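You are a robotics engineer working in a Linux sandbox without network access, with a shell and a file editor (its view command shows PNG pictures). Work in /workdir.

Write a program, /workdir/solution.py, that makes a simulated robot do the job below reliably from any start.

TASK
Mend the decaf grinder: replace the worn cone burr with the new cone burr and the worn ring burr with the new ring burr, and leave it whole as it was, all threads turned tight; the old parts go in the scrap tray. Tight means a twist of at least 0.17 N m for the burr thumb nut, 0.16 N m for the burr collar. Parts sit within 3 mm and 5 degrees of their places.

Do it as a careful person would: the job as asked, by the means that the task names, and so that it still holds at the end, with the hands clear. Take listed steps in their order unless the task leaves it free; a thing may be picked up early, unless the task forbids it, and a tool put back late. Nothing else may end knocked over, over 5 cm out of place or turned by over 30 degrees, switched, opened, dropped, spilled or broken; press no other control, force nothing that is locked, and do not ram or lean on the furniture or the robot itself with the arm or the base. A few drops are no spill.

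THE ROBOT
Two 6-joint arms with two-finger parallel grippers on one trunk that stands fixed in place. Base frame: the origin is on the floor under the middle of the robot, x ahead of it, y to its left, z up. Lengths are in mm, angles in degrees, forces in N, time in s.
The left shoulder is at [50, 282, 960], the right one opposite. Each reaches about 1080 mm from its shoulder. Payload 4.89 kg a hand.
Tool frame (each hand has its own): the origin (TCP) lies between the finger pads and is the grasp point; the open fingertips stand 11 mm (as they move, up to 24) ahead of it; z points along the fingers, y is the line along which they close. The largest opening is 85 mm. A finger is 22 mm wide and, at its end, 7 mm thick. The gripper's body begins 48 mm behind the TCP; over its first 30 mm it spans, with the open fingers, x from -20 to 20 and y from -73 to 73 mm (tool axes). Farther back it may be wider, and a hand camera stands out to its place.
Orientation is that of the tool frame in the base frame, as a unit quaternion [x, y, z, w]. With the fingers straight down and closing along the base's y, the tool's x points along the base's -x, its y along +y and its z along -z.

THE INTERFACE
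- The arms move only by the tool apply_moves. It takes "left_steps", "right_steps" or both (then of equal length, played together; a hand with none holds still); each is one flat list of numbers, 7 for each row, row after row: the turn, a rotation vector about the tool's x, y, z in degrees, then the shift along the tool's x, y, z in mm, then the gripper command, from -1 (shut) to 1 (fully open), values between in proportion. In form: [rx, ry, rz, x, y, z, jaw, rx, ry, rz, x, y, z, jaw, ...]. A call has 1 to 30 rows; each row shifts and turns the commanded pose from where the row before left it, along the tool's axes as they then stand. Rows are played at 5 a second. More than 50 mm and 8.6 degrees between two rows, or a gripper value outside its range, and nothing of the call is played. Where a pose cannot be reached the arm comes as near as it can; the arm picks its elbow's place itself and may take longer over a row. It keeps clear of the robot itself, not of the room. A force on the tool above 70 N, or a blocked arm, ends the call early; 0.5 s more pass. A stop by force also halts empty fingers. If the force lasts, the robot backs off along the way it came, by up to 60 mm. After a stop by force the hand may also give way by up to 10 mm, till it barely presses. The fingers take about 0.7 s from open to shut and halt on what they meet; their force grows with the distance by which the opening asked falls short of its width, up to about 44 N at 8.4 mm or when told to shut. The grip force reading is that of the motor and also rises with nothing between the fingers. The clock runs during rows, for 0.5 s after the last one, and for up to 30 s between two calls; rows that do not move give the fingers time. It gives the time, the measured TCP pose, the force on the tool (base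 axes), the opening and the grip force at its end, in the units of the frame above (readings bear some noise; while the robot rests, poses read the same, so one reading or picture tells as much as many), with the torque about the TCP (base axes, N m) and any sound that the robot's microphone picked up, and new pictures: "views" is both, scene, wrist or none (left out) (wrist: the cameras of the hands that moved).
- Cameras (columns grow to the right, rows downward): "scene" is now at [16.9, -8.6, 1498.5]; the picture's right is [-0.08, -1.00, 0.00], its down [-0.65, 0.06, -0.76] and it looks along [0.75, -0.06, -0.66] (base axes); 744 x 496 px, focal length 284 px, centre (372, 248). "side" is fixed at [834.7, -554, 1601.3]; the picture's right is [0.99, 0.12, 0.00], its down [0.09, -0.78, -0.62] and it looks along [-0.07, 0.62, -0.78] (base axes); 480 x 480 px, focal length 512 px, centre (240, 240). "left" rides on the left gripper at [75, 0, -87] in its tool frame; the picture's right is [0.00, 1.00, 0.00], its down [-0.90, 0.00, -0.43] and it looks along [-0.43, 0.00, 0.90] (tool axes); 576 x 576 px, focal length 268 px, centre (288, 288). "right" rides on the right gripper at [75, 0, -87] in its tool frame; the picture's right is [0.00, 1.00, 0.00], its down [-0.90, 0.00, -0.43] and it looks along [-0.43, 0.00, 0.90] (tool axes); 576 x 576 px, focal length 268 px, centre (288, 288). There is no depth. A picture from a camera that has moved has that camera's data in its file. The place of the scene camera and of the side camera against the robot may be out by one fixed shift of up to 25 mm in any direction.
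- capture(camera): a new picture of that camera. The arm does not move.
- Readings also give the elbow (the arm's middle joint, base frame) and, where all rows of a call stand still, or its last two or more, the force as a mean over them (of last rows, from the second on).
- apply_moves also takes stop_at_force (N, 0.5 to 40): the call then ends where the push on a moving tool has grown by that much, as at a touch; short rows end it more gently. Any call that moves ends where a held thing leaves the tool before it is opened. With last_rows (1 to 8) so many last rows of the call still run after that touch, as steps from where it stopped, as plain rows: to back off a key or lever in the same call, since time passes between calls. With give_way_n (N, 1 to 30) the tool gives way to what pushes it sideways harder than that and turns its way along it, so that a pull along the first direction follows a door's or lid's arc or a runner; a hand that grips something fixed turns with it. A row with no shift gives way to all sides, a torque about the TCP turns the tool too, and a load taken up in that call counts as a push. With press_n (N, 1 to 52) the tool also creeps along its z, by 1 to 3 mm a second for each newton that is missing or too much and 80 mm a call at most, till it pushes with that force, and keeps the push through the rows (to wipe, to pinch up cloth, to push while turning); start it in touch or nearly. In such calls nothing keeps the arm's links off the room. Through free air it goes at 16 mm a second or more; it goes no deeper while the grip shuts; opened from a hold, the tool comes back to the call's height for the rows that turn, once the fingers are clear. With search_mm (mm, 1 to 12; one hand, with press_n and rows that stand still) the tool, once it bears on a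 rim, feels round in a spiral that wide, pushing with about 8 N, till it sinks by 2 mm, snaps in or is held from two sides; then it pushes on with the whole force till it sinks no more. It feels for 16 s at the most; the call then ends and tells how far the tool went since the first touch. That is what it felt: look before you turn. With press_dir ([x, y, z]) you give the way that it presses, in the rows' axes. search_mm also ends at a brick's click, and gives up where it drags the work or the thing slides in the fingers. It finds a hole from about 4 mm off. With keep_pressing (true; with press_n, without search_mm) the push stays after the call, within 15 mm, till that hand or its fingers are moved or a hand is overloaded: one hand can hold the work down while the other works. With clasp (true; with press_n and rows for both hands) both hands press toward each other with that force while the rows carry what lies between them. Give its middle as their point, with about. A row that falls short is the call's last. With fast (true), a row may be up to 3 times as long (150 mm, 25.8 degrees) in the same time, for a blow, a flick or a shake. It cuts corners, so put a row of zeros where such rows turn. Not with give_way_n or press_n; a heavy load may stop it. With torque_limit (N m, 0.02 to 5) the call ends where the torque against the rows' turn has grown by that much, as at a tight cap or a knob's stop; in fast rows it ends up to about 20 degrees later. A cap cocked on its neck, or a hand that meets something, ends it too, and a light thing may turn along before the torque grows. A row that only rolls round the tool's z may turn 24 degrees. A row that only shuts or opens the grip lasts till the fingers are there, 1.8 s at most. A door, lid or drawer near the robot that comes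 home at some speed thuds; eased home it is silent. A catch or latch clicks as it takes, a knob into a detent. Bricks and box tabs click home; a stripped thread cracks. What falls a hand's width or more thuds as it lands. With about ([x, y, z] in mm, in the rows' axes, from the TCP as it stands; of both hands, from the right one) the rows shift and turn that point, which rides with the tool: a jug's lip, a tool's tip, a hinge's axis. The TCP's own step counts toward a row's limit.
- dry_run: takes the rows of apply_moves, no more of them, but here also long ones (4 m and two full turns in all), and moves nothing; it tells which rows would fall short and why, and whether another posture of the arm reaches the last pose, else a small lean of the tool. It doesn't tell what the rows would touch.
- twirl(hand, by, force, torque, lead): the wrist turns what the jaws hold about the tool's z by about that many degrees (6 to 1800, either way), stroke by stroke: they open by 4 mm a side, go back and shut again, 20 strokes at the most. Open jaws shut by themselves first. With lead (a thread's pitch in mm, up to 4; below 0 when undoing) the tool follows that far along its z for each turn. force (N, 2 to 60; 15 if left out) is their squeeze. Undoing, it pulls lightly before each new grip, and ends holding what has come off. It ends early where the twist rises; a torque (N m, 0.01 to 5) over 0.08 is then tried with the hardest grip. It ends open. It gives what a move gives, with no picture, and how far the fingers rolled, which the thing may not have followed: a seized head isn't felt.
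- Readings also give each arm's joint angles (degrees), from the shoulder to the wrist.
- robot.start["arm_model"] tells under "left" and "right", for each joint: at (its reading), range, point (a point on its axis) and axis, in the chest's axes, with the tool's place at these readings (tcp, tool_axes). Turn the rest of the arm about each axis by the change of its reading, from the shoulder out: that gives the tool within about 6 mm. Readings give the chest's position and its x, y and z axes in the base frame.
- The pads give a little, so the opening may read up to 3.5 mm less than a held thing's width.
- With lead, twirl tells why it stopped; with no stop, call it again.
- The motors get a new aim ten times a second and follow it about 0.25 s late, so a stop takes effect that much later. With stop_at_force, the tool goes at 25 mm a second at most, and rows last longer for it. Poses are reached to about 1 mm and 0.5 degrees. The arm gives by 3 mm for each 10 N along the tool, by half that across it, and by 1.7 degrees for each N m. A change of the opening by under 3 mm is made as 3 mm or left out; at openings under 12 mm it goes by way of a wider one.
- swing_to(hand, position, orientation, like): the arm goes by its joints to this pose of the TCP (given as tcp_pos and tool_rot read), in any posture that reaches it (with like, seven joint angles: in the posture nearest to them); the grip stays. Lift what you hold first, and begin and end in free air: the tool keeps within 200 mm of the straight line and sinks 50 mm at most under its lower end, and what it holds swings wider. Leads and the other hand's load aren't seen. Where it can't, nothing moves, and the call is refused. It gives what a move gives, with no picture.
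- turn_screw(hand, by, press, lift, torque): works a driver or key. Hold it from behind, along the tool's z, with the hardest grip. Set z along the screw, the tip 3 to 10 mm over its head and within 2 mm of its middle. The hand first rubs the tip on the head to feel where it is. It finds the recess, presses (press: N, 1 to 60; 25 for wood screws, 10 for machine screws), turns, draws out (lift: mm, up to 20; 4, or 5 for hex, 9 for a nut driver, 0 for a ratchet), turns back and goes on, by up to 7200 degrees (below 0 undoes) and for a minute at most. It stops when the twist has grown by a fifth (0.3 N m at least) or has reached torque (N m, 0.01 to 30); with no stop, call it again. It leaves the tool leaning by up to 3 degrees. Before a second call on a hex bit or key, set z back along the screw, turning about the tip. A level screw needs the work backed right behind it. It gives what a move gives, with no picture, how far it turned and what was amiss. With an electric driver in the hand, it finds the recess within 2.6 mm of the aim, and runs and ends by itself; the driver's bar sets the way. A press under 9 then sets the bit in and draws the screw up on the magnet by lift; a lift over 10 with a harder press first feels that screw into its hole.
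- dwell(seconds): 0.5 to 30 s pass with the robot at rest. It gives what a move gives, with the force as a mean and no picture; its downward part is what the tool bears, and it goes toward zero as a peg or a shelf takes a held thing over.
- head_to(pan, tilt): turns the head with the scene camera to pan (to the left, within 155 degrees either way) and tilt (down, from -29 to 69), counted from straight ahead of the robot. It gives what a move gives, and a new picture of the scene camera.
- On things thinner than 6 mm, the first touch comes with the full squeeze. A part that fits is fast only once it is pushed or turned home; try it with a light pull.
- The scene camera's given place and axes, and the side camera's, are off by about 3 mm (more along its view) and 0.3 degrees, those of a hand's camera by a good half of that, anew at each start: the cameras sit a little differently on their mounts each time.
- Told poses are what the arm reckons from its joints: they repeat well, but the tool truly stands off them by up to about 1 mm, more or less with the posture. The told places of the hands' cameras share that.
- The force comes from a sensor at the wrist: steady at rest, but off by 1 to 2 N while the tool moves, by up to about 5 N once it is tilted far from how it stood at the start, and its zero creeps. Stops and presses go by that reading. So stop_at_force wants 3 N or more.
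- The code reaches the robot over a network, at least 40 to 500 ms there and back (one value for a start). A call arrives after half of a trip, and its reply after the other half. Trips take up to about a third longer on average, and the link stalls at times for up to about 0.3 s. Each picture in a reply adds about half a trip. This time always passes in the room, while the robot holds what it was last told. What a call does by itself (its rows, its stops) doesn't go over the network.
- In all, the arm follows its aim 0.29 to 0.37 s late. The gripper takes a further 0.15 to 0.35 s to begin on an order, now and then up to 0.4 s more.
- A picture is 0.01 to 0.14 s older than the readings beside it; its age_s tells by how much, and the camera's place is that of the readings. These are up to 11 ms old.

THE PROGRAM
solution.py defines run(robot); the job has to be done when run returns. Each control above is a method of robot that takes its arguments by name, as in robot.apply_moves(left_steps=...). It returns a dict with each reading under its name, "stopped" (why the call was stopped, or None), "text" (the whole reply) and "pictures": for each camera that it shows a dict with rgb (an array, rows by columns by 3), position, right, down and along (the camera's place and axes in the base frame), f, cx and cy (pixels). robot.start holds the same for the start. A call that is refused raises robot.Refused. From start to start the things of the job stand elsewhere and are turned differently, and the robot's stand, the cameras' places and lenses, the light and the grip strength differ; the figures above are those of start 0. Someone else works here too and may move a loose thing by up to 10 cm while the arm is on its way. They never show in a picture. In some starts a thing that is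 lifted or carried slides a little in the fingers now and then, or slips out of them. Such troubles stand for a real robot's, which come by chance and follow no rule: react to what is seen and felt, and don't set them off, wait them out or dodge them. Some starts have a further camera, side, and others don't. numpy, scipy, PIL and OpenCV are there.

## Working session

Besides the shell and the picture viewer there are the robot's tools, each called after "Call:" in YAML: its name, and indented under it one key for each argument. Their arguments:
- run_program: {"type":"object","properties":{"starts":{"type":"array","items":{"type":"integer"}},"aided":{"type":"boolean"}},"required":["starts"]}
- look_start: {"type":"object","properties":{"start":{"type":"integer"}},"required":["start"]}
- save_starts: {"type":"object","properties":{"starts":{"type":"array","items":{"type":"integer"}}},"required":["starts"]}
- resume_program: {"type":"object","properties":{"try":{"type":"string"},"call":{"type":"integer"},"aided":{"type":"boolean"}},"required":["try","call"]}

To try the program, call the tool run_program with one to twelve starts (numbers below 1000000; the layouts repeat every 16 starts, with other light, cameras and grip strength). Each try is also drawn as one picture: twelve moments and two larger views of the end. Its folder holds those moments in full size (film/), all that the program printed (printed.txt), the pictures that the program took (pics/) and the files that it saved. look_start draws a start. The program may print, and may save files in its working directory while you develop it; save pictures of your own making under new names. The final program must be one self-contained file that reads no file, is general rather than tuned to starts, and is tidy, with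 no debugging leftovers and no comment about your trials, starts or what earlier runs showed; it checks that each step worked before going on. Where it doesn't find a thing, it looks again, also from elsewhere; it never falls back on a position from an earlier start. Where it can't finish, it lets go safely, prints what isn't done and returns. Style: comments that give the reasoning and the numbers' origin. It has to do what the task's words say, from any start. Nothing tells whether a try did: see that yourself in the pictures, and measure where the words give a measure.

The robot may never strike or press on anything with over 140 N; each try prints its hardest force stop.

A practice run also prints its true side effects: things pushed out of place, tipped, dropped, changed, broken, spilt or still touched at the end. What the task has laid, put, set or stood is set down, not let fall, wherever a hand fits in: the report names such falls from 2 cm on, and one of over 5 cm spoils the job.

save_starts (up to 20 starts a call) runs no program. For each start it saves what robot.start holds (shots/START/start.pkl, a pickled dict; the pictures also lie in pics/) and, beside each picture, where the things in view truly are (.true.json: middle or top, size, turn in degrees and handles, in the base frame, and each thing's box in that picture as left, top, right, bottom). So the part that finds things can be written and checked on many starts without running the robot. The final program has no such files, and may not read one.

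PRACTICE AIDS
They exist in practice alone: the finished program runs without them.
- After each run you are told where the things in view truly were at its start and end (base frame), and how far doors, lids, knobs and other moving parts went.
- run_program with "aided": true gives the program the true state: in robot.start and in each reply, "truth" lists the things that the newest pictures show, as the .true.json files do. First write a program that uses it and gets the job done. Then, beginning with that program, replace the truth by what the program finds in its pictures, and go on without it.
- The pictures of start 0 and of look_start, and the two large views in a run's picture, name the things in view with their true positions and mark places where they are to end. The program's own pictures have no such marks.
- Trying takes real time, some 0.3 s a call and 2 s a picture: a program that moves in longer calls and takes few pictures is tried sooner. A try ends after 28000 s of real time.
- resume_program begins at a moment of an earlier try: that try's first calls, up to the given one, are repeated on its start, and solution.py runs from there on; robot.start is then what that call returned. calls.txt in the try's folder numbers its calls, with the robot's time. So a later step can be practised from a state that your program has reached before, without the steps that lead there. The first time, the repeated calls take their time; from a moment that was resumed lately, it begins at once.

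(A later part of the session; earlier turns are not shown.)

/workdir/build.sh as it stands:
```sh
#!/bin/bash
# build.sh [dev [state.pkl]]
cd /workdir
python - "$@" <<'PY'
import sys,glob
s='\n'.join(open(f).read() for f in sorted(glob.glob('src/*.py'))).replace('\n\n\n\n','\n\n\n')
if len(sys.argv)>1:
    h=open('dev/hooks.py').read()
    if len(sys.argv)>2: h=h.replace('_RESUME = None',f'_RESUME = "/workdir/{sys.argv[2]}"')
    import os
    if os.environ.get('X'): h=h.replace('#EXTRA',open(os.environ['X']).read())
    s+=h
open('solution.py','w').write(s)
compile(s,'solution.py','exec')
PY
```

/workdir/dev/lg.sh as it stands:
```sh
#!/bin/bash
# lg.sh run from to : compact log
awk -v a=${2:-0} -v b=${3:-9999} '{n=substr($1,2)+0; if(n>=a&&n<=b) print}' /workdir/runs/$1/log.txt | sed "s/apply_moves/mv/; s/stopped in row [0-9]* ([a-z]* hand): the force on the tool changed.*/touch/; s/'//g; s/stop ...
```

Call:
resume_program:
  try: "023_start66"
  call: 97
  aided: true

```text
start 66: the program ran to its end; ended at 600 s after 80 calls; force stops 0; side effects: none; picture: runs/030_start66/film.png
truly, at the start (base frame, mm): grinder motor unit middle [790.0, 18.0, 829.0], turned -97.0 degrees; new cone burr middle [917.0, 194.0, 785.0], turned -120.0 degrees; new ring burr middle [825.0, 231.0, 784.0], turned 172.0 degrees; burr thumb nut middle [799.0, 17.0, 881.0], turned -97.0 degrees; burr collar middle [799.0, 17.0, 869.0], turned -97.0 degrees; worn ring burr middle [799.0, 17.0, 860.0], turned -97.0 degrees; burr scrap top [792.0, -151.0, 776.0], turned -92.0 degrees; scrap tray middle [792.0, -151.0, 784.0], turned -92.0 degrees
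truly, at the end (base frame, mm): grinder motor unit middle [790.0, 18.0, 829.0], turned -97.0 degrees; new cone burr middle [917.0, 194.0, 785.0], turned -120.0 degrees; new ring burr middle [825.0, 231.0, 784.0], turned 172.0 degrees; burr thumb nut middle [799.0, 17.0, 881.0], turned -97.0 degrees; burr collar middle [765.0, 152.0, 791.0], turned 32.0 degrees; worn cone burr middle [799.0, 17.0, 861.0], turned -97.0 degrees; worn ring burr middle [799.0, 17.0, 860.0], turned -97.0 degrees; burr scrap top [792.0, -151.0, 776.0], turned -92.0 degrees; scrap tray middle [792.0, -151.0, 784.0], turned -92.0 degrees
175 stopping: enough
```

```bash
cd /workdir; F="not done\|near.* 0\.[0-4]. \[\|candidates\|done: \|best_turn"; W=170 dev/lg.sh 028_start59 | grep -v "$F"; echo; W=170 dev/lg.sh 029_start67 | grep -v "$F"; echo;  W=170 dev/lg.sh 030_start66 | grep -v "$F"
```

```text
[198 t0] ===== scrap worn cone burr
[219 t770] inspect worn cone burr near [ 748.5 -190.8 783.2] 0.63 [0.6, 0.59, 0.59] [ 749.1 -190.3 788.2] tilt 103 true [749.0, -191.0, 788.0] y-23.0 t103
[244 t900] dragging worn cone burr (right, array([ 752.1, -182.6, 828.8]), array([ 0., 0., -1.]), array([14.1, 14.1, 0. ]))
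[249 t941] mv {saf4} [752.8, -181.9, 827.9] F [0.0, -0.3, 0.8] T 0.02 w 0.0 | touch
[261 t960] inspect worn cone burr near [ 756.2 -183.3 788.2] 0.63 [0.62, 0.61, 0.61] [ 748.9 -189.6 787.8] tilt 102 true [749.0, -191.0, 788.0] y-20.0 t103
[273 t1042] inspect worn cone burr near [ 749.2 -188.7 783.2] 0.64 [0.6, 0.6, 0.6] [ 749. -189.5 787.7] tilt 103 true [749.0, -191.0, 788.0] y-20.0 t103
[294 t1123] inspect worn cone burr near [941.3 107.3 784.5] 0.54 [0.51, 0.46, 0.44] [967.4 85.7 771.4] tilt 58 true [749.0, -191.0, 788.0] y-20.0 t103
[303 t1169] dragging worn cone burr (right, array([ 751.7, -181.7, 828.3]), array([ 0., 0., -1.]), array([14.1, 14.1, 0. ]))
[308 t1202] mv {saf4} [752.2, -182.1, 827.6] F [0.4, -0.8, 0.1] T 0.02 w 0.0 | touch
[320 t1221] inspect worn cone burr near [ 756.1 -182.5 787.7] 0.62 [0.63, 0.62, 0.61] [ 748.3 -191.1 788.8] tilt 107 true [749.0, -193.0, 788.0] y-19.0 t103
[332 t1304] inspect worn cone burr near [ 748.7 -191.7 787.2] 0.65 [0.62, 0.62, 0.62] [ 748.6 -191.7 788. ] tilt 103 true [749.0, -193.0, 788.0] y-19.0 t103
[359 t1422] ## trying again: there is no way to take the worn cone burr
[367 t1464] inspect worn cone burr near [ 748.6 -191.7 788. ] 0.55 [0.61, 0.61, 0.61] [ 748.5 -191.6 787.7] tilt 103 true [749.0, -193.0, 788.0] y-19.0 t103
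[379 t1546] inspect worn cone burr near [ 748.6 -191.7 787.2] 0.53 [0.61, 0.6, 0.6] [ 748.6 -191.5 787.9] tilt 103 true [749.0, -193.0, 788.0] y-19.0 t103
[405 t1669] inspect worn cone burr near [ 744.6 -252.2 788.5] 0.53 [0.52, 0.49, 0.47] [ 747.6 -228.9 787.6] tilt 96 true [749.0, -193.0, 788.0] y-19.0 t103
[405 t1669] ## stopping: enough
[406 t1702] END real 1906 cpu 996

[213 t0] ===== deliver nut board
[234 t828] inspect nut near [832.1 -67.6 786.2] 0.58 [0.57, 0.56, 0.55] [829.8 -76.5 786.3] tilt 138 true [829.0, -78.0, 786.0] y58.0 t139
[256 t940] plan nut -> relay by left span None [ 0.9 -0. 21.5] pivot 115.0 to [754.7 104.7 785.9] tilt 90
[260 t976] is_bare [754.7 104.7 785.9] True
[265 t988] shift pick [-2.1 -0.6 0. ] 0.54
[273 t998] pick nut w 22.4 [ 1.3 -0. 23.5] pivot 115.0
[276 t1004] has_crept nut False [ 1.3 -0. 23.5] pivot 115.0 mid [747.6 106.9 800.3] true [749.0, 107.0, 798.0] y68.0 t88
[277 t1006] mv {saf4} [765.1, 101.0, 807.4] F [0.8, -0.3, 1.3] T 0.02 w 22.4 | touch
[277 t1006] lower nut True at [754.7 104.7 785.9] off [-0.1 -0.2 0.7]
[288 t1024] inspect nut near [747.5 106.9 786.6] 0.56 [0.56, 0.56, 0.56] [750.3 110.7 785.5] tilt 90 true [749.0, 110.0, 785.0] y68.0 t90
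[322 t1211] inspect nut near [745.7 115.1 786.2] 0.57 [0.57, 0.57, 0.57] [750.5 110.8 785.5] tilt 90 true [749.0, 110.0, 785.0] y68.0 t90
[322 t1211] plan nut -> relay by left span None [-10. 0. 27.9] pivot 50.0 to [747. 35.1 773.2] tilt 0
[324 t1244] is_bare [747. 35.1 773.2] True
[329 t1253] shift pick [-0.9 -0.9 0. ] 0.63
[333 t1259] pick nut w 24.0 [-10.4 0. 27.8] pivot 50.0
[336 t1268] has_crept nut False [-10.4 0. 27.8] pivot 50.0 mid [747.3 35. 795.7] true [747.0, 34.0, 796.0] y-160.0 t0
[337 t1271] mv {saf4} [745.7, 49.4, 797.2] F [-0.9, -0.4, 0.9] T 0.1 w 24.0 | touch
[337 t1271] lower nut True at [747. 35.1 773.2] off [ 0.4 -0.4 -1.8]
[347 t1290] inspect nut near [747.4 34.8 778.9] 0.76 [0.73, 0.5, 0.27] [748.1 34.1 780.8] tilt 0 true [747.0, 33.0, 779.0] y-160.0 t0
[347 t1290] ## stopping: enough
[349 t1296] END real 980 cpu 539

[97 t0] ===== deliver collar board
[125 t478] inspect collar near [733.4 189. 784.9] 0.70 [0.76, 0.71, 0.35] [751.6 200.8 801.9] tilt 91 true [751.0, 200.0, 802.0] y9.0 t90
[125 t478] plan collar -> board by right span None [ 6.4 0. 26.8] pivot -40.0 to [764.1 151.9 771.9] tilt 0
[127 t487] is_bare [764.1 151.9 771.9] True
[133 t501] shift pick [-1.5 -1.5 0. ] 0.83
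[135 t505] mv {saf6} [751.9, 174.1, 830.8] F [-0.1, 0.9, 0.2] T 0.01 w 75.2 | touch
[137 t508] ## trying again: the fingers did not close on the collar
[145 t524] inspect collar near [749.9 200.5 801.7] 0.77 [0.82, 0.75, 0.42] [751.5 200.6 801.5] tilt 90 true [751.0, 200.0, 802.0] y9.0 t90
[145 t524] plan collar -> board by right span None [ 6.4 -0. 26.8] pivot -40.0 to [764.1 151.9 771.9] tilt 0
[147 t533] is_bare [764.1 151.9 771.9] True
[152 t545] shift pick [-1.2 -1.5 0. ] 0.83
[160 t559] pick collar w 60.1 [ 5.9 -0. 27.1] pivot -40.0
[163 t569] has_crept collar False [ 5.9 -0. 27.1] pivot -40.0 mid [764.1 151.2 805.3] true [765.0, 151.0, 805.0] y31.0 t0
[164 t572] mv {saf4} [751.7, 155.3, 797.0] F [0.6, 1.4, 1.0] T -0.06 w 60.1 | touch
[164 t572] lower collar True at [764.1 151.9 771.9] off [ 0.1 -0.3 0.6]
[175 t592] inspect collar near [764.1 151.5 791.5] 0.80 [0.82, 0.55, 0.27] [765.5 151.4 790.8] tilt 0 true [765.0, 152.0, 791.0] y32.0 t0
[175 t592] ## stopping: enough
[177 t599] END real 373 cpu 175
```

```bash
cd /workdir && ./build.sh && wc solution.py && awk 'length>118' solution.py | head && python -m pyflakes solution.py 2>&1 | head; ls src
```

```text
 1894 12549 95341 solution.py
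python3.13: No module named pyflakes
00_head.py
10_arm.py
20_vision.py
30_things.py
40_bench.py
50_look.py
60_work.py
90_run.py
```

```bash
cd /workdir && sed -n 1,560p solution.py
```

```text
"""Changes both burrs of the decaf grinder.

The order is the leaflet's: collar off, worn ring out, nut off, worn cone out, then
new cone, nut, new ring, collar. Everything is found by fitting the parts' outlines
to the hand cameras' pictures. One hand does all the work on the grinder; the other
only fetches or clears away what that hand can't reach.
"""

import copy
import functools
import itertools

import cv2
import numpy as np
from scipy import ndimage
from scipy.spatial.transform import Rotation


# ---------------------------------------------------------------- geometry

UP = np.array([0.0, 0.0, 1.0])
FLIP = np.diag([-1.0, 1.0, -1.0])        # fingers straight down, closing along y


def unit(v):
    v = np.asarray(v, float)
    return v / max(np.linalg.norm(v), 1e-12)


def turn(axis, degrees):
    return cv2.Rodrigues(unit(axis) * np.radians(degrees))[0]


def wrap(degrees, period=360.0):
    return (degrees + period / 2) % period - period / 2


def heading(degrees):
    return np.array([np.cos(np.radians(degrees)), np.sin(np.radians(degrees)), 0.0])


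def tilt_to(axis):
    """The shortest rotation that takes UP to axis."""
    c = np.cross(UP, axis)
    if np.linalg.norm(c) < 1e-9:
        return np.eye(3) if axis[2] > 0 else turn([1, 0, 0], 180)
    return turn(c, np.degrees(np.arctan2(np.linalg.norm(c), axis[2])))


def angle_between(a, b):
    return float(np.degrees(np.arccos(np.clip(np.dot(unit(a), unit(b)), -1, 1))))


def down(yaw=0.0, lean=0.0):
    """Tool pointing down. At yaw 0 the camera is on the robot's side; a lean
    swings the fingers away from the camera's side, about the closing line."""
    return turn(UP, yaw) @ FLIP @ turn([0, 1, 0], -lean)


def yaw_of(R):
    flat = tilt_to(-R[:, 2]).T @ R
    return float(np.degrees(np.arctan2(-flat[1, 0], -flat[0, 0])))


def tip_ahead(width):
    """How far the fingertips stand ahead of the TCP: each swings on a 57.5 mm
    link, which gives the stated 11 mm when open and 24 mm when nearly shut."""
    return np.sqrt(57.5 ** 2 - (37.0 - (85.4 - width) / 2) ** 2) - 33.0


class Trouble(Exception):
    """A step did not work and can't be put right."""


class Setback(Trouble):
    """A step did not work, but a new look and a new try may mend that."""


# ---------------------------------------------------------------- the arms

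class Arm:
    """One hand: its readings, its reach and its plain moves."""

    def __init__(self, link, name):
        self.link, self.name = link, name
        start = link.reading
        joints = start["arm_model"][name]
        point, axis = np.array(joints["point"]), np.array(joints["axis"])
        self.base = point[0] + start["chest position"]
        self.side = 1.0 if name == "left" else -1.0
        across = axis[1]

        def in_plane(v):
            return np.linalg.norm(v - across * (v @ across))

        self.offset = abs((point[5] - point[0]) @ across)
        self.length = in_plane(point[3] - point[1]) + in_plane(point[4] - point[3])
        self.wrist = abs((point[6] - point[5]) @ axis[5])
        self.tool = abs((joints["tcp"] - point[5]) @ axis[6])
        self.opening, self.load, self.parked = self.width, None, False
        self.rest = np.array([560.0, 380.0 * self.side, 1080.0])    # high, and out of the other's way
        self.camera = HandCamera()

    pos = property(lambda self: np.array(self.link.reading[self.name + "_tcp_pos"], float))
    rot = property(lambda self: Rotation.from_quat(self.link.reading[self.name + "_tool_rot"]).as_matrix())
    width = property(lambda self: self.link.reading[self.name + "_grip_width"])
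    twist = property(lambda self: self.link.reading[self.name + "_torque"][2])

    def bearing(self, p):
        """The direction of the arm's plane when its wrist is over p."""
        d = p[:2] - self.base[:2]
        inward = np.arcsin(min(1.0, self.offset / np.linalg.norm(d)))
        return float(np.degrees(np.arctan2(d[1], d[0]) + self.side * inward))

    def wrist_at(self, p, R):
        """The middles of the last two joint housings, and the direction of the arm's plane."""
        last = p - self.tool * R[:, 2]
        ahead = heading(self.bearing(last))
        x, y, z = R[:, 2]
        link = unit((x * ahead[0] + y * ahead[1]) * UP - z * ahead)
        return last, last - self.wrist * link, ahead

    def spare_reach(self, p, R):
        """How many mm the arm is short of full stretch at this pose."""
        _, wrist, ahead = self.wrist_at(p, R)
        return self.length - np.hypot((wrist - self.base) @ ahead, wrist[2] - self.base[2])

    def housings(self, p, R):
        """The middles of the wrist's three housings, some 110 mm thick; the last ends the forearm."""
        last, wrist, ahead = self.wrist_at(p, R)
        return np.array([last, wrist, wrist + self.side * self.offset * np.array([-ahead[1], ahead[0], 0.0])])

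    def body(self, p, R, width):
        """Points on the hand and on those housings. What is far behind the fingers is less well
        known, and is taken to hang a little lower."""
        hand = hand_points(round(width))
        hand = p + hand @ R.T + np.clip((hand[:, 2:] + 30) / 10, -6, 0) * UP
        return np.concatenate([hand] + [c + 55 * BALL for c in self.housings(p, R)])

    def own_room(self, p, R):
        """How far the open hand is from crowding its forearm, and the wrist the other hand at rest.
        To keep clear of itself the robot may swing to another posture, heedless of the table; so
        some 30 mm are left between the skins."""
        housings, hand = self.housings(p, R), hand_points(85)
        forearm = np.linalg.norm(hand[hand[:, 2] > -126] - (housings[2] - p) @ R, axis=1).min()
        other = np.linalg.norm(housings[:, :2] - self.rest[:2] * [1, -1], axis=1).min()
        return min(forearm - 85, other - 165)

    def roll(self, p, R):
        """About the last joint's angle, which may be 175 degrees either way."""
        return wrap(yaw_of(R) - self.bearing(p - self.tool * R[:, 2]))

    def between(self, a, b, mm, degrees):
        """Poses from a to b. The yaw goes the way round that the wrist allows."""
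        (p0, R0), (p1, R1) = a, b
        y0, y1 = (self.roll(p, R) + self.bearing(p - self.tool * R[:, 2]) for p, R in (a, b))
        # The tool's z goes along a chord, so it swings fastest midway; far from upright, it also rolls.
        swing = 2.4 * np.degrees(np.tan(np.radians(angle_between(R0[:, 2], R1[:, 2])) / 2)) + abs(y1 - y0)
        n = int(max(1, np.ceil(np.linalg.norm(p1 - p0) / mm), np.ceil(swing / degrees)))
        return [(p0 + (p1 - p0) * t,
                 tilt_to(-unit(R0[:, 2] * (1 - t) + R1[:, 2] * t)) @ down(y0 + (y1 - y0) * t))
                for t in np.arange(1, n + 1) / n]

    def play(self, rows, **options):
        """Plays rows of turn and shift; returns why it stopped, or None."""
        jaw = float(np.clip(self.opening / 42.5 - 1, -1, 1))
        for i in range(0, len(rows), 30):
            steps = [float(v) for row in rows[i:i + 30] for v in (*row, jaw)]
            stopped = self.link.call("apply_moves", **{self.name + "_steps": steps}, **options)["stopped"]
            if stopped:
                return stopped
        return None

    def follow(self, poses, mm=30.0, **options):
        """Moves through the poses in straight lines, mm to a row."""
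        rows, here = [], (self.pos, self.rot)
        for pose in poses:
            for p, R in self.between(here, pose, mm, 7.5):
                rows.append([*Rotation.from_matrix(here[1].T @ R).as_rotvec(degrees=True),
                             *(here[1].T @ (p - here[0]))])
                here = (p, R)
        if "stop_at_force" not in options:
            rows.append([0] * 6)         # lets the arm catch up before it is read
        return self.play(rows, **options)

    def settle(self, p, R, within=0.25):
        """Takes out the millimetre or so by which a long move misses."""
        for _ in range(5):
            off = Rotation.from_matrix(self.rot.T @ R).magnitude()
            if np.linalg.norm(self.pos - p) < within and np.degrees(off) < within:
                break
            self.follow([(p, R)])

    def jaws(self, opening):
        self.opening = opening
        self.play([[0] * 6])
        return self.width

    def resting_twist(self):
        """The twist's reading with nothing turned, which is its zero; a mean against noise."""
        readings = []
        for _ in range(3):
            self.link.call("dwell", seconds=0.5)
            readings.append(self.twist)
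        return np.mean(readings)

    def picture(self):
        picture = self.link.call("capture", camera=self.name)["pictures"][self.name]
        return View(picture, self.camera, self.pos, self.rot, self.width)


class Link:
    """The robot and its newest readings."""

    def __init__(self, robot):
        self.robot, self.reading = robot, dict(robot.start)

    def call(self, control, **arguments):
        self.reading.update(getattr(self.robot, control)(**arguments))
        return self.reading


# ---------------------------------------------------------------- seeing

class HandCamera:
    """What is known of the error in a hand camera's told pose: a shift (mm) and
    a turn (degrees) in the tool's axes, and how sure each is."""

    def __init__(self):
        self.reset()

    def reset(self):
        self.error = np.zeros(6)
        self.sureness = np.diag([1 / 1.5] * 3 + [1 / 0.17] * 3) ** 2    # as the robot's notes state


def sample(image, uv):
    """Bilinear reading of an image at points of any array shape."""
    flat = np.nan_to_num(uv).reshape(-1, 2).astype(np.float32)
    n = len(flat)
    rows = -(-n // 1024)
    flat = np.resize(flat, (rows, 1024, 2))
    got = cv2.remap(image, flat[..., 0], flat[..., 1], cv2.INTER_LINEAR, borderMode=cv2.BORDER_CONSTANT)
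    return got.reshape(rows * 1024, -1)[:n].reshape(uv.shape[:-1] + image.shape[2:])


class View:
    """A hand camera's picture, with its edges worked out."""

    def __init__(self, picture, camera, tcp, tool, width):
        self.camera, self.tcp, self.tool = camera, tcp, tool
        self.told = np.array(picture["position"], float)
        self.axes = np.array([picture[k] for k in ("right", "down", "along")], float)
        self.f = picture["f"]
        self.middle = np.array([picture["cx"], picture["cy"]]) - 0.5
        self.rgb = np.asarray(picture["rgb"], np.float32)
        smooth = cv2.GaussianBlur(self.rgb, (0, 0), 0.8)
        self.slope = np.dstack([cv2.Sobel(smooth, cv2.CV_32F, *d, scale=1 / 8) for d in ((1, 0), (0, 1))])
        # Slopes count against the local brightness, so that an edge weighs the same in shadow.
        self.light = cv2.GaussianBlur(self.rgb.mean(2), (0, 0), 2.0) + 15
        gx, gy = (self.slope[..., i:i + 3] / self.light[..., None] for i in (0, 3))
        xx, yy, xy = (gx * gx).mean(2), (gy * gy).mean(2), (gx * gy).mean(2)
        hand = [*hand_blocks(width)[:6], block((-33, 33), (-30, 30), (-64, -65))]
        self.free = self.unmasked([tcp + corners @ tool.T for corners in hand])
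        # Edge direction as a doubled angle: 1 along a clear edge, 0 on average in grain or clutter.
        self.grain = np.dstack([xx - yy, 2 * xy]) * (self.free / (xx + yy + 0.015 ** 2))[..., None]

    def pose(self, error=None):
        error = self.camera.error if error is None else error
        twist = Rotation.from_rotvec(self.tool @ np.radians(error[3:])).as_matrix()
        return self.told + self.tool @ error[:3], self.axes @ twist.T

    eye = property(lambda self: self.pose()[0])

    def from_tool(self):
        """The same view in the tool's own frame, for what the hand holds."""
        own = copy.copy(self)
        own.told, own.axes = (self.told - self.tcp) @ self.tool, self.axes @ self.tool
        own.tcp, own.tool = np.zeros(3), np.eye(3)
        return own

    def project(self, points, error=None):
        eye, axes = self.pose(error)
        d = (points - eye) @ axes.T
        return self.middle + self.f * d[..., :2] / np.maximum(d[..., 2:], 1.0)

    def on_level(self, uv, z):
        """Where the rays through these pixels meet the level z."""
        eye, axes = self.pose()
        uv = np.asarray(uv, float)
        ray = np.concatenate([(uv - self.middle) / self.f, np.ones(uv.shape[:-1] + (1,))], -1) @ axes
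        return eye + ray * (z - eye[2]) / np.minimum(ray[..., 2:], -1e-3)

    def unmasked(self, solids):
        """1 where none of these solids, each given by its corners, is in the way."""
        free = np.ones(self.rgb.shape[:2], np.float32)
        free[:2], free[-2:], free[:, :2], free[:, -2:] = 0, 0, 0, 0
        for corners in solids:
            cv2.fillConvexPoly(free, cv2.convexHull(np.round(self.project(corners)).astype(np.int32)), 0)
        return cv2.erode(free, np.ones((5, 5), np.uint8))

    def behind(self, solids):
        """The same view, for things that these solids would hide."""
        other = copy.copy(self)
        other.free = self.free * self.unmasked(solids)
        other.grain = self.grain * other.free[..., None]
        return other

    def shows(self, point):
        return sample(self.free, self.project(point[None]))[0] > 0.5

    def normals(self, points, tangents):
        uv = self.project(points)
        along = self.project(points + 0.1 * tangents) - uv
        along /= np.maximum(np.linalg.norm(along, axis=-1, keepdims=True), 1e-9)
        return uv, np.stack([-along[..., 1], along[..., 0]], -1)

    def agreement(self, points, tangents, shifts):
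        """For each shift of an outline: how well the picture's edges run along it
        (sum over its points), and how many of its points can be seen."""
        _, n = self.normals(points, tangents)
        doubled = np.stack([n[:, 0] ** 2 - n[:, 1] ** 2, 2 * n[:, 0] * n[:, 1]], -1).astype(np.float32)
        uv = self.project(points + shifts[:, None])
        return (sample(self.grain, uv) * doubled).sum((1, 2)), sample(self.free, uv).sum(1)

    def nearest_edges(self, points, tangents, reach):
        """For each point of an outline: the edge across it within reach pixels,
        the edge's normal, and a weight that is 0 where there is none."""
        uv, n = self.normals(points, tangents)
        steps = np.arange(-reach - 0.5, reach + 0.75, 0.5)
        line = uv[:, None] + steps[:, None] * n[:, None]
        gx, gy = sample(self.slope[..., :3].copy(), line), sample(self.slope[..., 3:].copy(), line)
        nx, ny = n[:, 0, None, None], n[:, 1, None, None]
        across = np.sqrt(((gx * nx + gy * ny) ** 2).mean(2))
        along = np.sqrt(((gx * ny - gy * nx) ** 2).mean(2))
        a, b, c = across[:, :-2], across[:, 1:-1], across[:, 2:]
        peak = (b >= a) & (b > c) & (b > 1.7 * along[:, 1:-1])
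        merit = np.where(peak, np.sqrt(b), 0) * np.exp(-(steps[1:-1] / reach) ** 2)
        i, k = np.arange(len(uv)), merit.argmax(1)
        a, b, c = a[i, k], b[i, k], c[i, k]
        offset = steps[k + 1] + 0.25 * np.clip((a - c) / np.minimum(a - 2 * b + c, -1e-6), -1, 1)
        contrast = (b / (sample(self.light, uv) + 1)) ** 2
        weight = (merit[i, k] > 0) * contrast / (contrast + 0.025 ** 2) * (sample(self.free, uv) > 0.99)
        return uv + offset[:, None] * n, n, weight


def block(x, y, z):
    return np.array([[a, b, c] for a in x for b in y for c in z], float)


def hand_blocks(width):
    """The hand as boxes in the tool's axes: pads, finger links, knuckles, body,
    and last the wrist and the camera."""
    tip, half = tip_ahead(width), width / 2
    blocks = []
    for s in (-1, 1):
        blocks += [block((-11, 11), (s * half, s * (half + 7)), (tip, tip - 38)),
                   block((-8, 8), (s * (half + 7), s * (half + 14)), (tip - 6, tip - 38)),
                   block((-19, 19), (s * (half + 4), s * (half + 31)), (tip - 37, -48))]
    return blocks + [block((-20, 20), (-half - 31, half + 31), (-48, -78)),
                     block((-38, 38), (-38, 38), (-62, -78)),
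                     block((-42, 42), (-42, 42), (-78, -300)),
                     block((42, 103), (-24, 24), (-74, -125))]


@functools.lru_cache(maxsize=None)
def hand_points(width):
    """Points on the faces of those boxes, closest at the fingertips."""
    faces = []
    for corners in hand_blocks(width):
        low, high = corners.min(0), corners.max(0)
        spacing = 5 + max(0, -high[2]) / 6
        points = block(*(np.linspace(a, b, int((b - a) / spacing) + 2) for a, b in zip(low, high)))
        faces.append(points[((points == low) | (points == high)).any(1)])
    return np.concatenate(faces)


BALL = np.array([unit(v) for v in block(*[(-1, 0, 1)] * 3) if v.any()])


def circle(radius, z, count=48):
    a = np.arange(count) * 2 * np.pi / count
    return (np.stack([radius * np.cos(a), radius * np.sin(a), np.full(count, z)], -1),
            np.stack([-np.sin(a), np.cos(a), np.zeros(count)], -1))


def line(a, b, count):
    a, b = np.array(a, float), np.array(b, float)
    return a + (b - a) * ((np.arange(count) + 0.5) / count)[:, None], np.tile(unit(b - a), (count, 1))


def joined(pieces):
    return np.concatenate([p for p, _ in pieces]), np.concatenate([t for _, t in pieces])


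class Shape:
    """A turned part. Its profile is (radius, height) from its foot up; bores are
    the radii of the hole at its foot and its top."""

    def __init__(self, profile, bores):
        self.profile, self.bores = np.array(profile, float), bores
        self.radius, self.height = self.profile[:, 0].max(), self.profile[-1, 1]

    def inside(self, points, margin=0.0):
        r, z = np.hypot(points[..., 0], points[..., 1]), points[..., 2]
        return ((z > -margin) & (z < self.height + margin)
                & (r < np.interp(z, self.profile[:, 1], self.profile[:, 0]) + margin))

    def outline(self, eye):
        """The edges seen from eye, both in the part's own axes: rims and flanks."""
        pieces = [circle(self.profile[-1, 0], self.height), circle(self.bores[1], self.height, 36),
                  circle(*self.profile[0], 36), circle(self.bores[0], 0.0, 24)]
        far, toward = np.hypot(*eye[:2]), np.degrees(np.arctan2(eye[1], eye[0]))
        for (r0, z0), (r1, z1) in zip(self.profile, self.profile[1:]):
            if z1 - z0 < 1:
                pieces.append(circle(*max((r0, z0), (r1, z1)), 36))
                continue
            cosine = (r0 + (r1 - r0) * (eye[2] - z0) / (z1 - z0)) / max(far, 1e-6)
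            for s in (-1, 1) if abs(cosine) < 1 else ():
                out = heading(toward + s * np.degrees(np.arccos(cosine)))
                pieces.append(line(r0 * out + z0 * UP, r1 * out + z1 * UP, int((z1 - z0) / 3) + 1))
        points, tangents = joined(pieces)
        rays = (eye - points) / np.linalg.norm(eye - points, axis=1, keepdims=True)
        hidden = self.inside(points[:, None] + np.arange(1.0, 40.0, 1.5)[:, None] * rays[:, None], -0.3).any(1)
        return points[~hidden], tangents[~hidden]


def grid(half, step):
    """Level shifts on a square or oblong grid, as an array of rows by columns."""
    x, y = (np.arange(-int(h / step), int(h / step) + 1) * step for h in np.broadcast_to(half, 2))
    return np.stack([*np.meshgrid(x, y, indexing="ij"), np.zeros((len(x), len(y)))], -1)


def scan(outline, foot, R, views, shifts, slack=0):
    """The mean agreement of an outline with the views at each shift of a grid.
    Each view may be out by slack cells."""
    total, count = 0.0, 0.0
    for view in views:
        own, tangents = outline(R.T @ (view.eye - foot))
        if len(own):
            got, seen = (a.reshape(shifts.shape[:2]) for a in
                         view.agreement(foot + own @ R.T, tangents @ R.T, shifts.reshape(-1, 3)))
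            total = total + ndimage.maximum_filter(got / len(own), 2 * slack + 1)
            count = count + seen / len(own)
    return total / np.maximum(count, 0.8) + np.zeros(shifts.shape[:2])


def best_shift(outline, foot, R, views, half, step):
    shifts = grid(half, step)
    score = scan(outline, foot, R, views, shifts)
    at = np.unravel_index(score.argmax(), score.shape)
    return foot + shifts[at], float(score[at])


def fit(outline, foot, R, views, loose=(5, 5, 1, 1, 1, 0), reaches=(4, 3, 2, 2, 1.5), learn=False):
    """Moves a thing till its outline lies on the edges in the views.

    foot and R are its pose; loose says how far that may be out: along and about
    the base axes, in mm and degrees. With learn, the camera's error is fitted
    too and kept. Returns the pose and the share of the outline that is met."""
    camera = views[0].camera
    prior = np.zeros((12, 12))
    prior[:6, :6] = np.diag(1 / np.maximum(loose, 1e-3) ** 2)
    prior[6:, 6:] = camera.sureness if learn else np.eye(6) * 1e6
    x, known = np.zeros(12), camera.error.copy()

    def posed(x):
        return foot + x[:3], Rotation.from_rotvec(np.radians(x[3:6])).as_matrix() @ R

    for reach in reaches:
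        normal, pull, met, seen = prior.copy(), -prior @ x, 0.0, 0.0
        p, Q = posed(x)
        for view in views:
            own, tangents = outline(Q.T @ (view.eye - p))
            if not len(own):
                continue
            edge, n, weight = view.nearest_edges(p + own @ Q.T, tangents @ Q.T, reach)

            def misses(x):
                p, Q = posed(x)
                error = known + x[6:] if view.camera is camera else None
                return ((edge - view.project(p + own @ Q.T, error)) * n).sum(1)

            miss = misses(x)
            J = np.stack([(miss - misses(x + 0.01 * e)) / 0.01 for e in np.eye(12)[:12 if learn else 6]], 1)
            J = np.pad(J, ((0, 0), (0, 12 - J.shape[1])))
            met += (weight * (np.abs(miss) < 1.0)).sum()
            seen += sample(view.free, edge).sum()
            weight = weight / (1 + (2.5 * miss / reach) ** 2)
            normal += J.T @ (J * weight[:, None])
            pull += J.T @ (weight * miss)
        x += np.linalg.solve(normal, pull)
        if learn:
            camera.error = known + x[6:]
    if learn:
        camera.sureness = np.linalg.inv(np.linalg.inv(normal)[6:, 6:])
    return (*posed(x), met / max(seen, 20.0))


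def calibrate(outline, foot, views):
    """Learns a camera's error from views of one upright thing of known height, with
    the wrist rolled differently: the error turns with the hand, the thing does not."""
    camera, level = views[0].camera, np.eye(3)
    rows, seems = [np.eye(5)[2:] * 0.2], [np.zeros(3)]
    for view in views:
        seen = best_shift(outline, foot, level, [view], 12, 0.4)[0]
        ray = seen + outline(view.eye - seen)[0].mean(0) - view.eye
        rows.append(np.hstack([np.eye(2), np.outer(ray[:2] / ray[2], view.tool[2]) - view.tool[:2]]))
        seems.append(seen[:2])
    x = np.linalg.lstsq(np.vstack(rows), np.concatenate(seems), rcond=None)[0]
    camera.error[:3] += x[2:]
    foot, _, met = fit(outline, np.array([*x[:2], foot[2]]), level, views, (5, 5, 0.2, 0, 0, 0),
                       (3, 2, 2, 1.5, 1.5), learn=True)
    return foot, met


# ---------------------------------------------------------------- the things
# All sizes are in mm, measured on pictures of the parts. Heights on the grinder
# count from the board that it stands on.

CONE = Shape([(14.3, 0), (14.3, 3), (9.1, 18), (9.1, 26)], (5.3, 5.3))
RING = Shape([(22.8, 0), (22.8, 24)], (15.5, 18.85))
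NUT = Shape([(8.7, 0), (8.7, 4.4), (12.75, 4.5), (12.6, 13.5), (12.05, 15)], (4.45, 4.45))
COLLAR = Shape([(29.7, 0), (29.8, 26.2), (23.8, 26.3), (23.8, 38)], (27.0, 20.5))

BOARD = np.array([255.0, 580.0])
BOARD_THICK = 12.0
TABLE = BOARD + [60, 130]                # what there mostly is of it round the board
TRAY = np.array([110.0, 130.0])
TRAY_RIM, TRAY_FLOOR = 25.0, 4.0
BODY = np.array([110.0, 120.0])          # the slots lie along its first side
BODY_TOP = 70.0
BURR_SEAT, COLLAR_SEAT, NUT_SEAT = 76.0, 78.0, 102.0
HOLDER_TOP, SHAFT_TOP, NUT_TOP = 86.0, 114.0, 117.0
FLANGE, HOLDER, SHAFT = 36.0, 27.0, 5.0  # radii
TAB_OUT, TAB_TOP = 26.0, 18.0            # the ring's two tabs lie along its x


def rectangle(size, z, corner, spacing):
    """The straight parts of a level rectangle with rounded corners."""
    a, b = np.asarray(size) / 2
    return [piece for s in (-1, 1) for piece in (
        line([s * a, corner - b, z], [s * a, b - corner, z], int(2 * b / spacing)),
        line([corner - a, s * b, z], [a - corner, s * b, z], int(2 * a / spacing)))]


def tray_outline(eye):
    return joined(rectangle(TRAY, TRAY_RIM, 14, 4))


def nut_outline(eye):
    """The nut's top as it shows against the dark collar, its knurl included."""
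    return joined([circle(12.4, NUT.height), circle(NUT.bores[1], NUT.height, 36)])


def head_outline(eye):
    """The nut's and the collar's top rims, on the whole grinder."""
    top = COLLAR_SEAT + COLLAR.height
    return joined([circle(12.4, NUT_TOP), circle(NUT.bores[1], NUT_TOP, 16),
                   circle(COLLAR.profile[-1, 0], top), circle(COLLAR.bores[1], top)])
```

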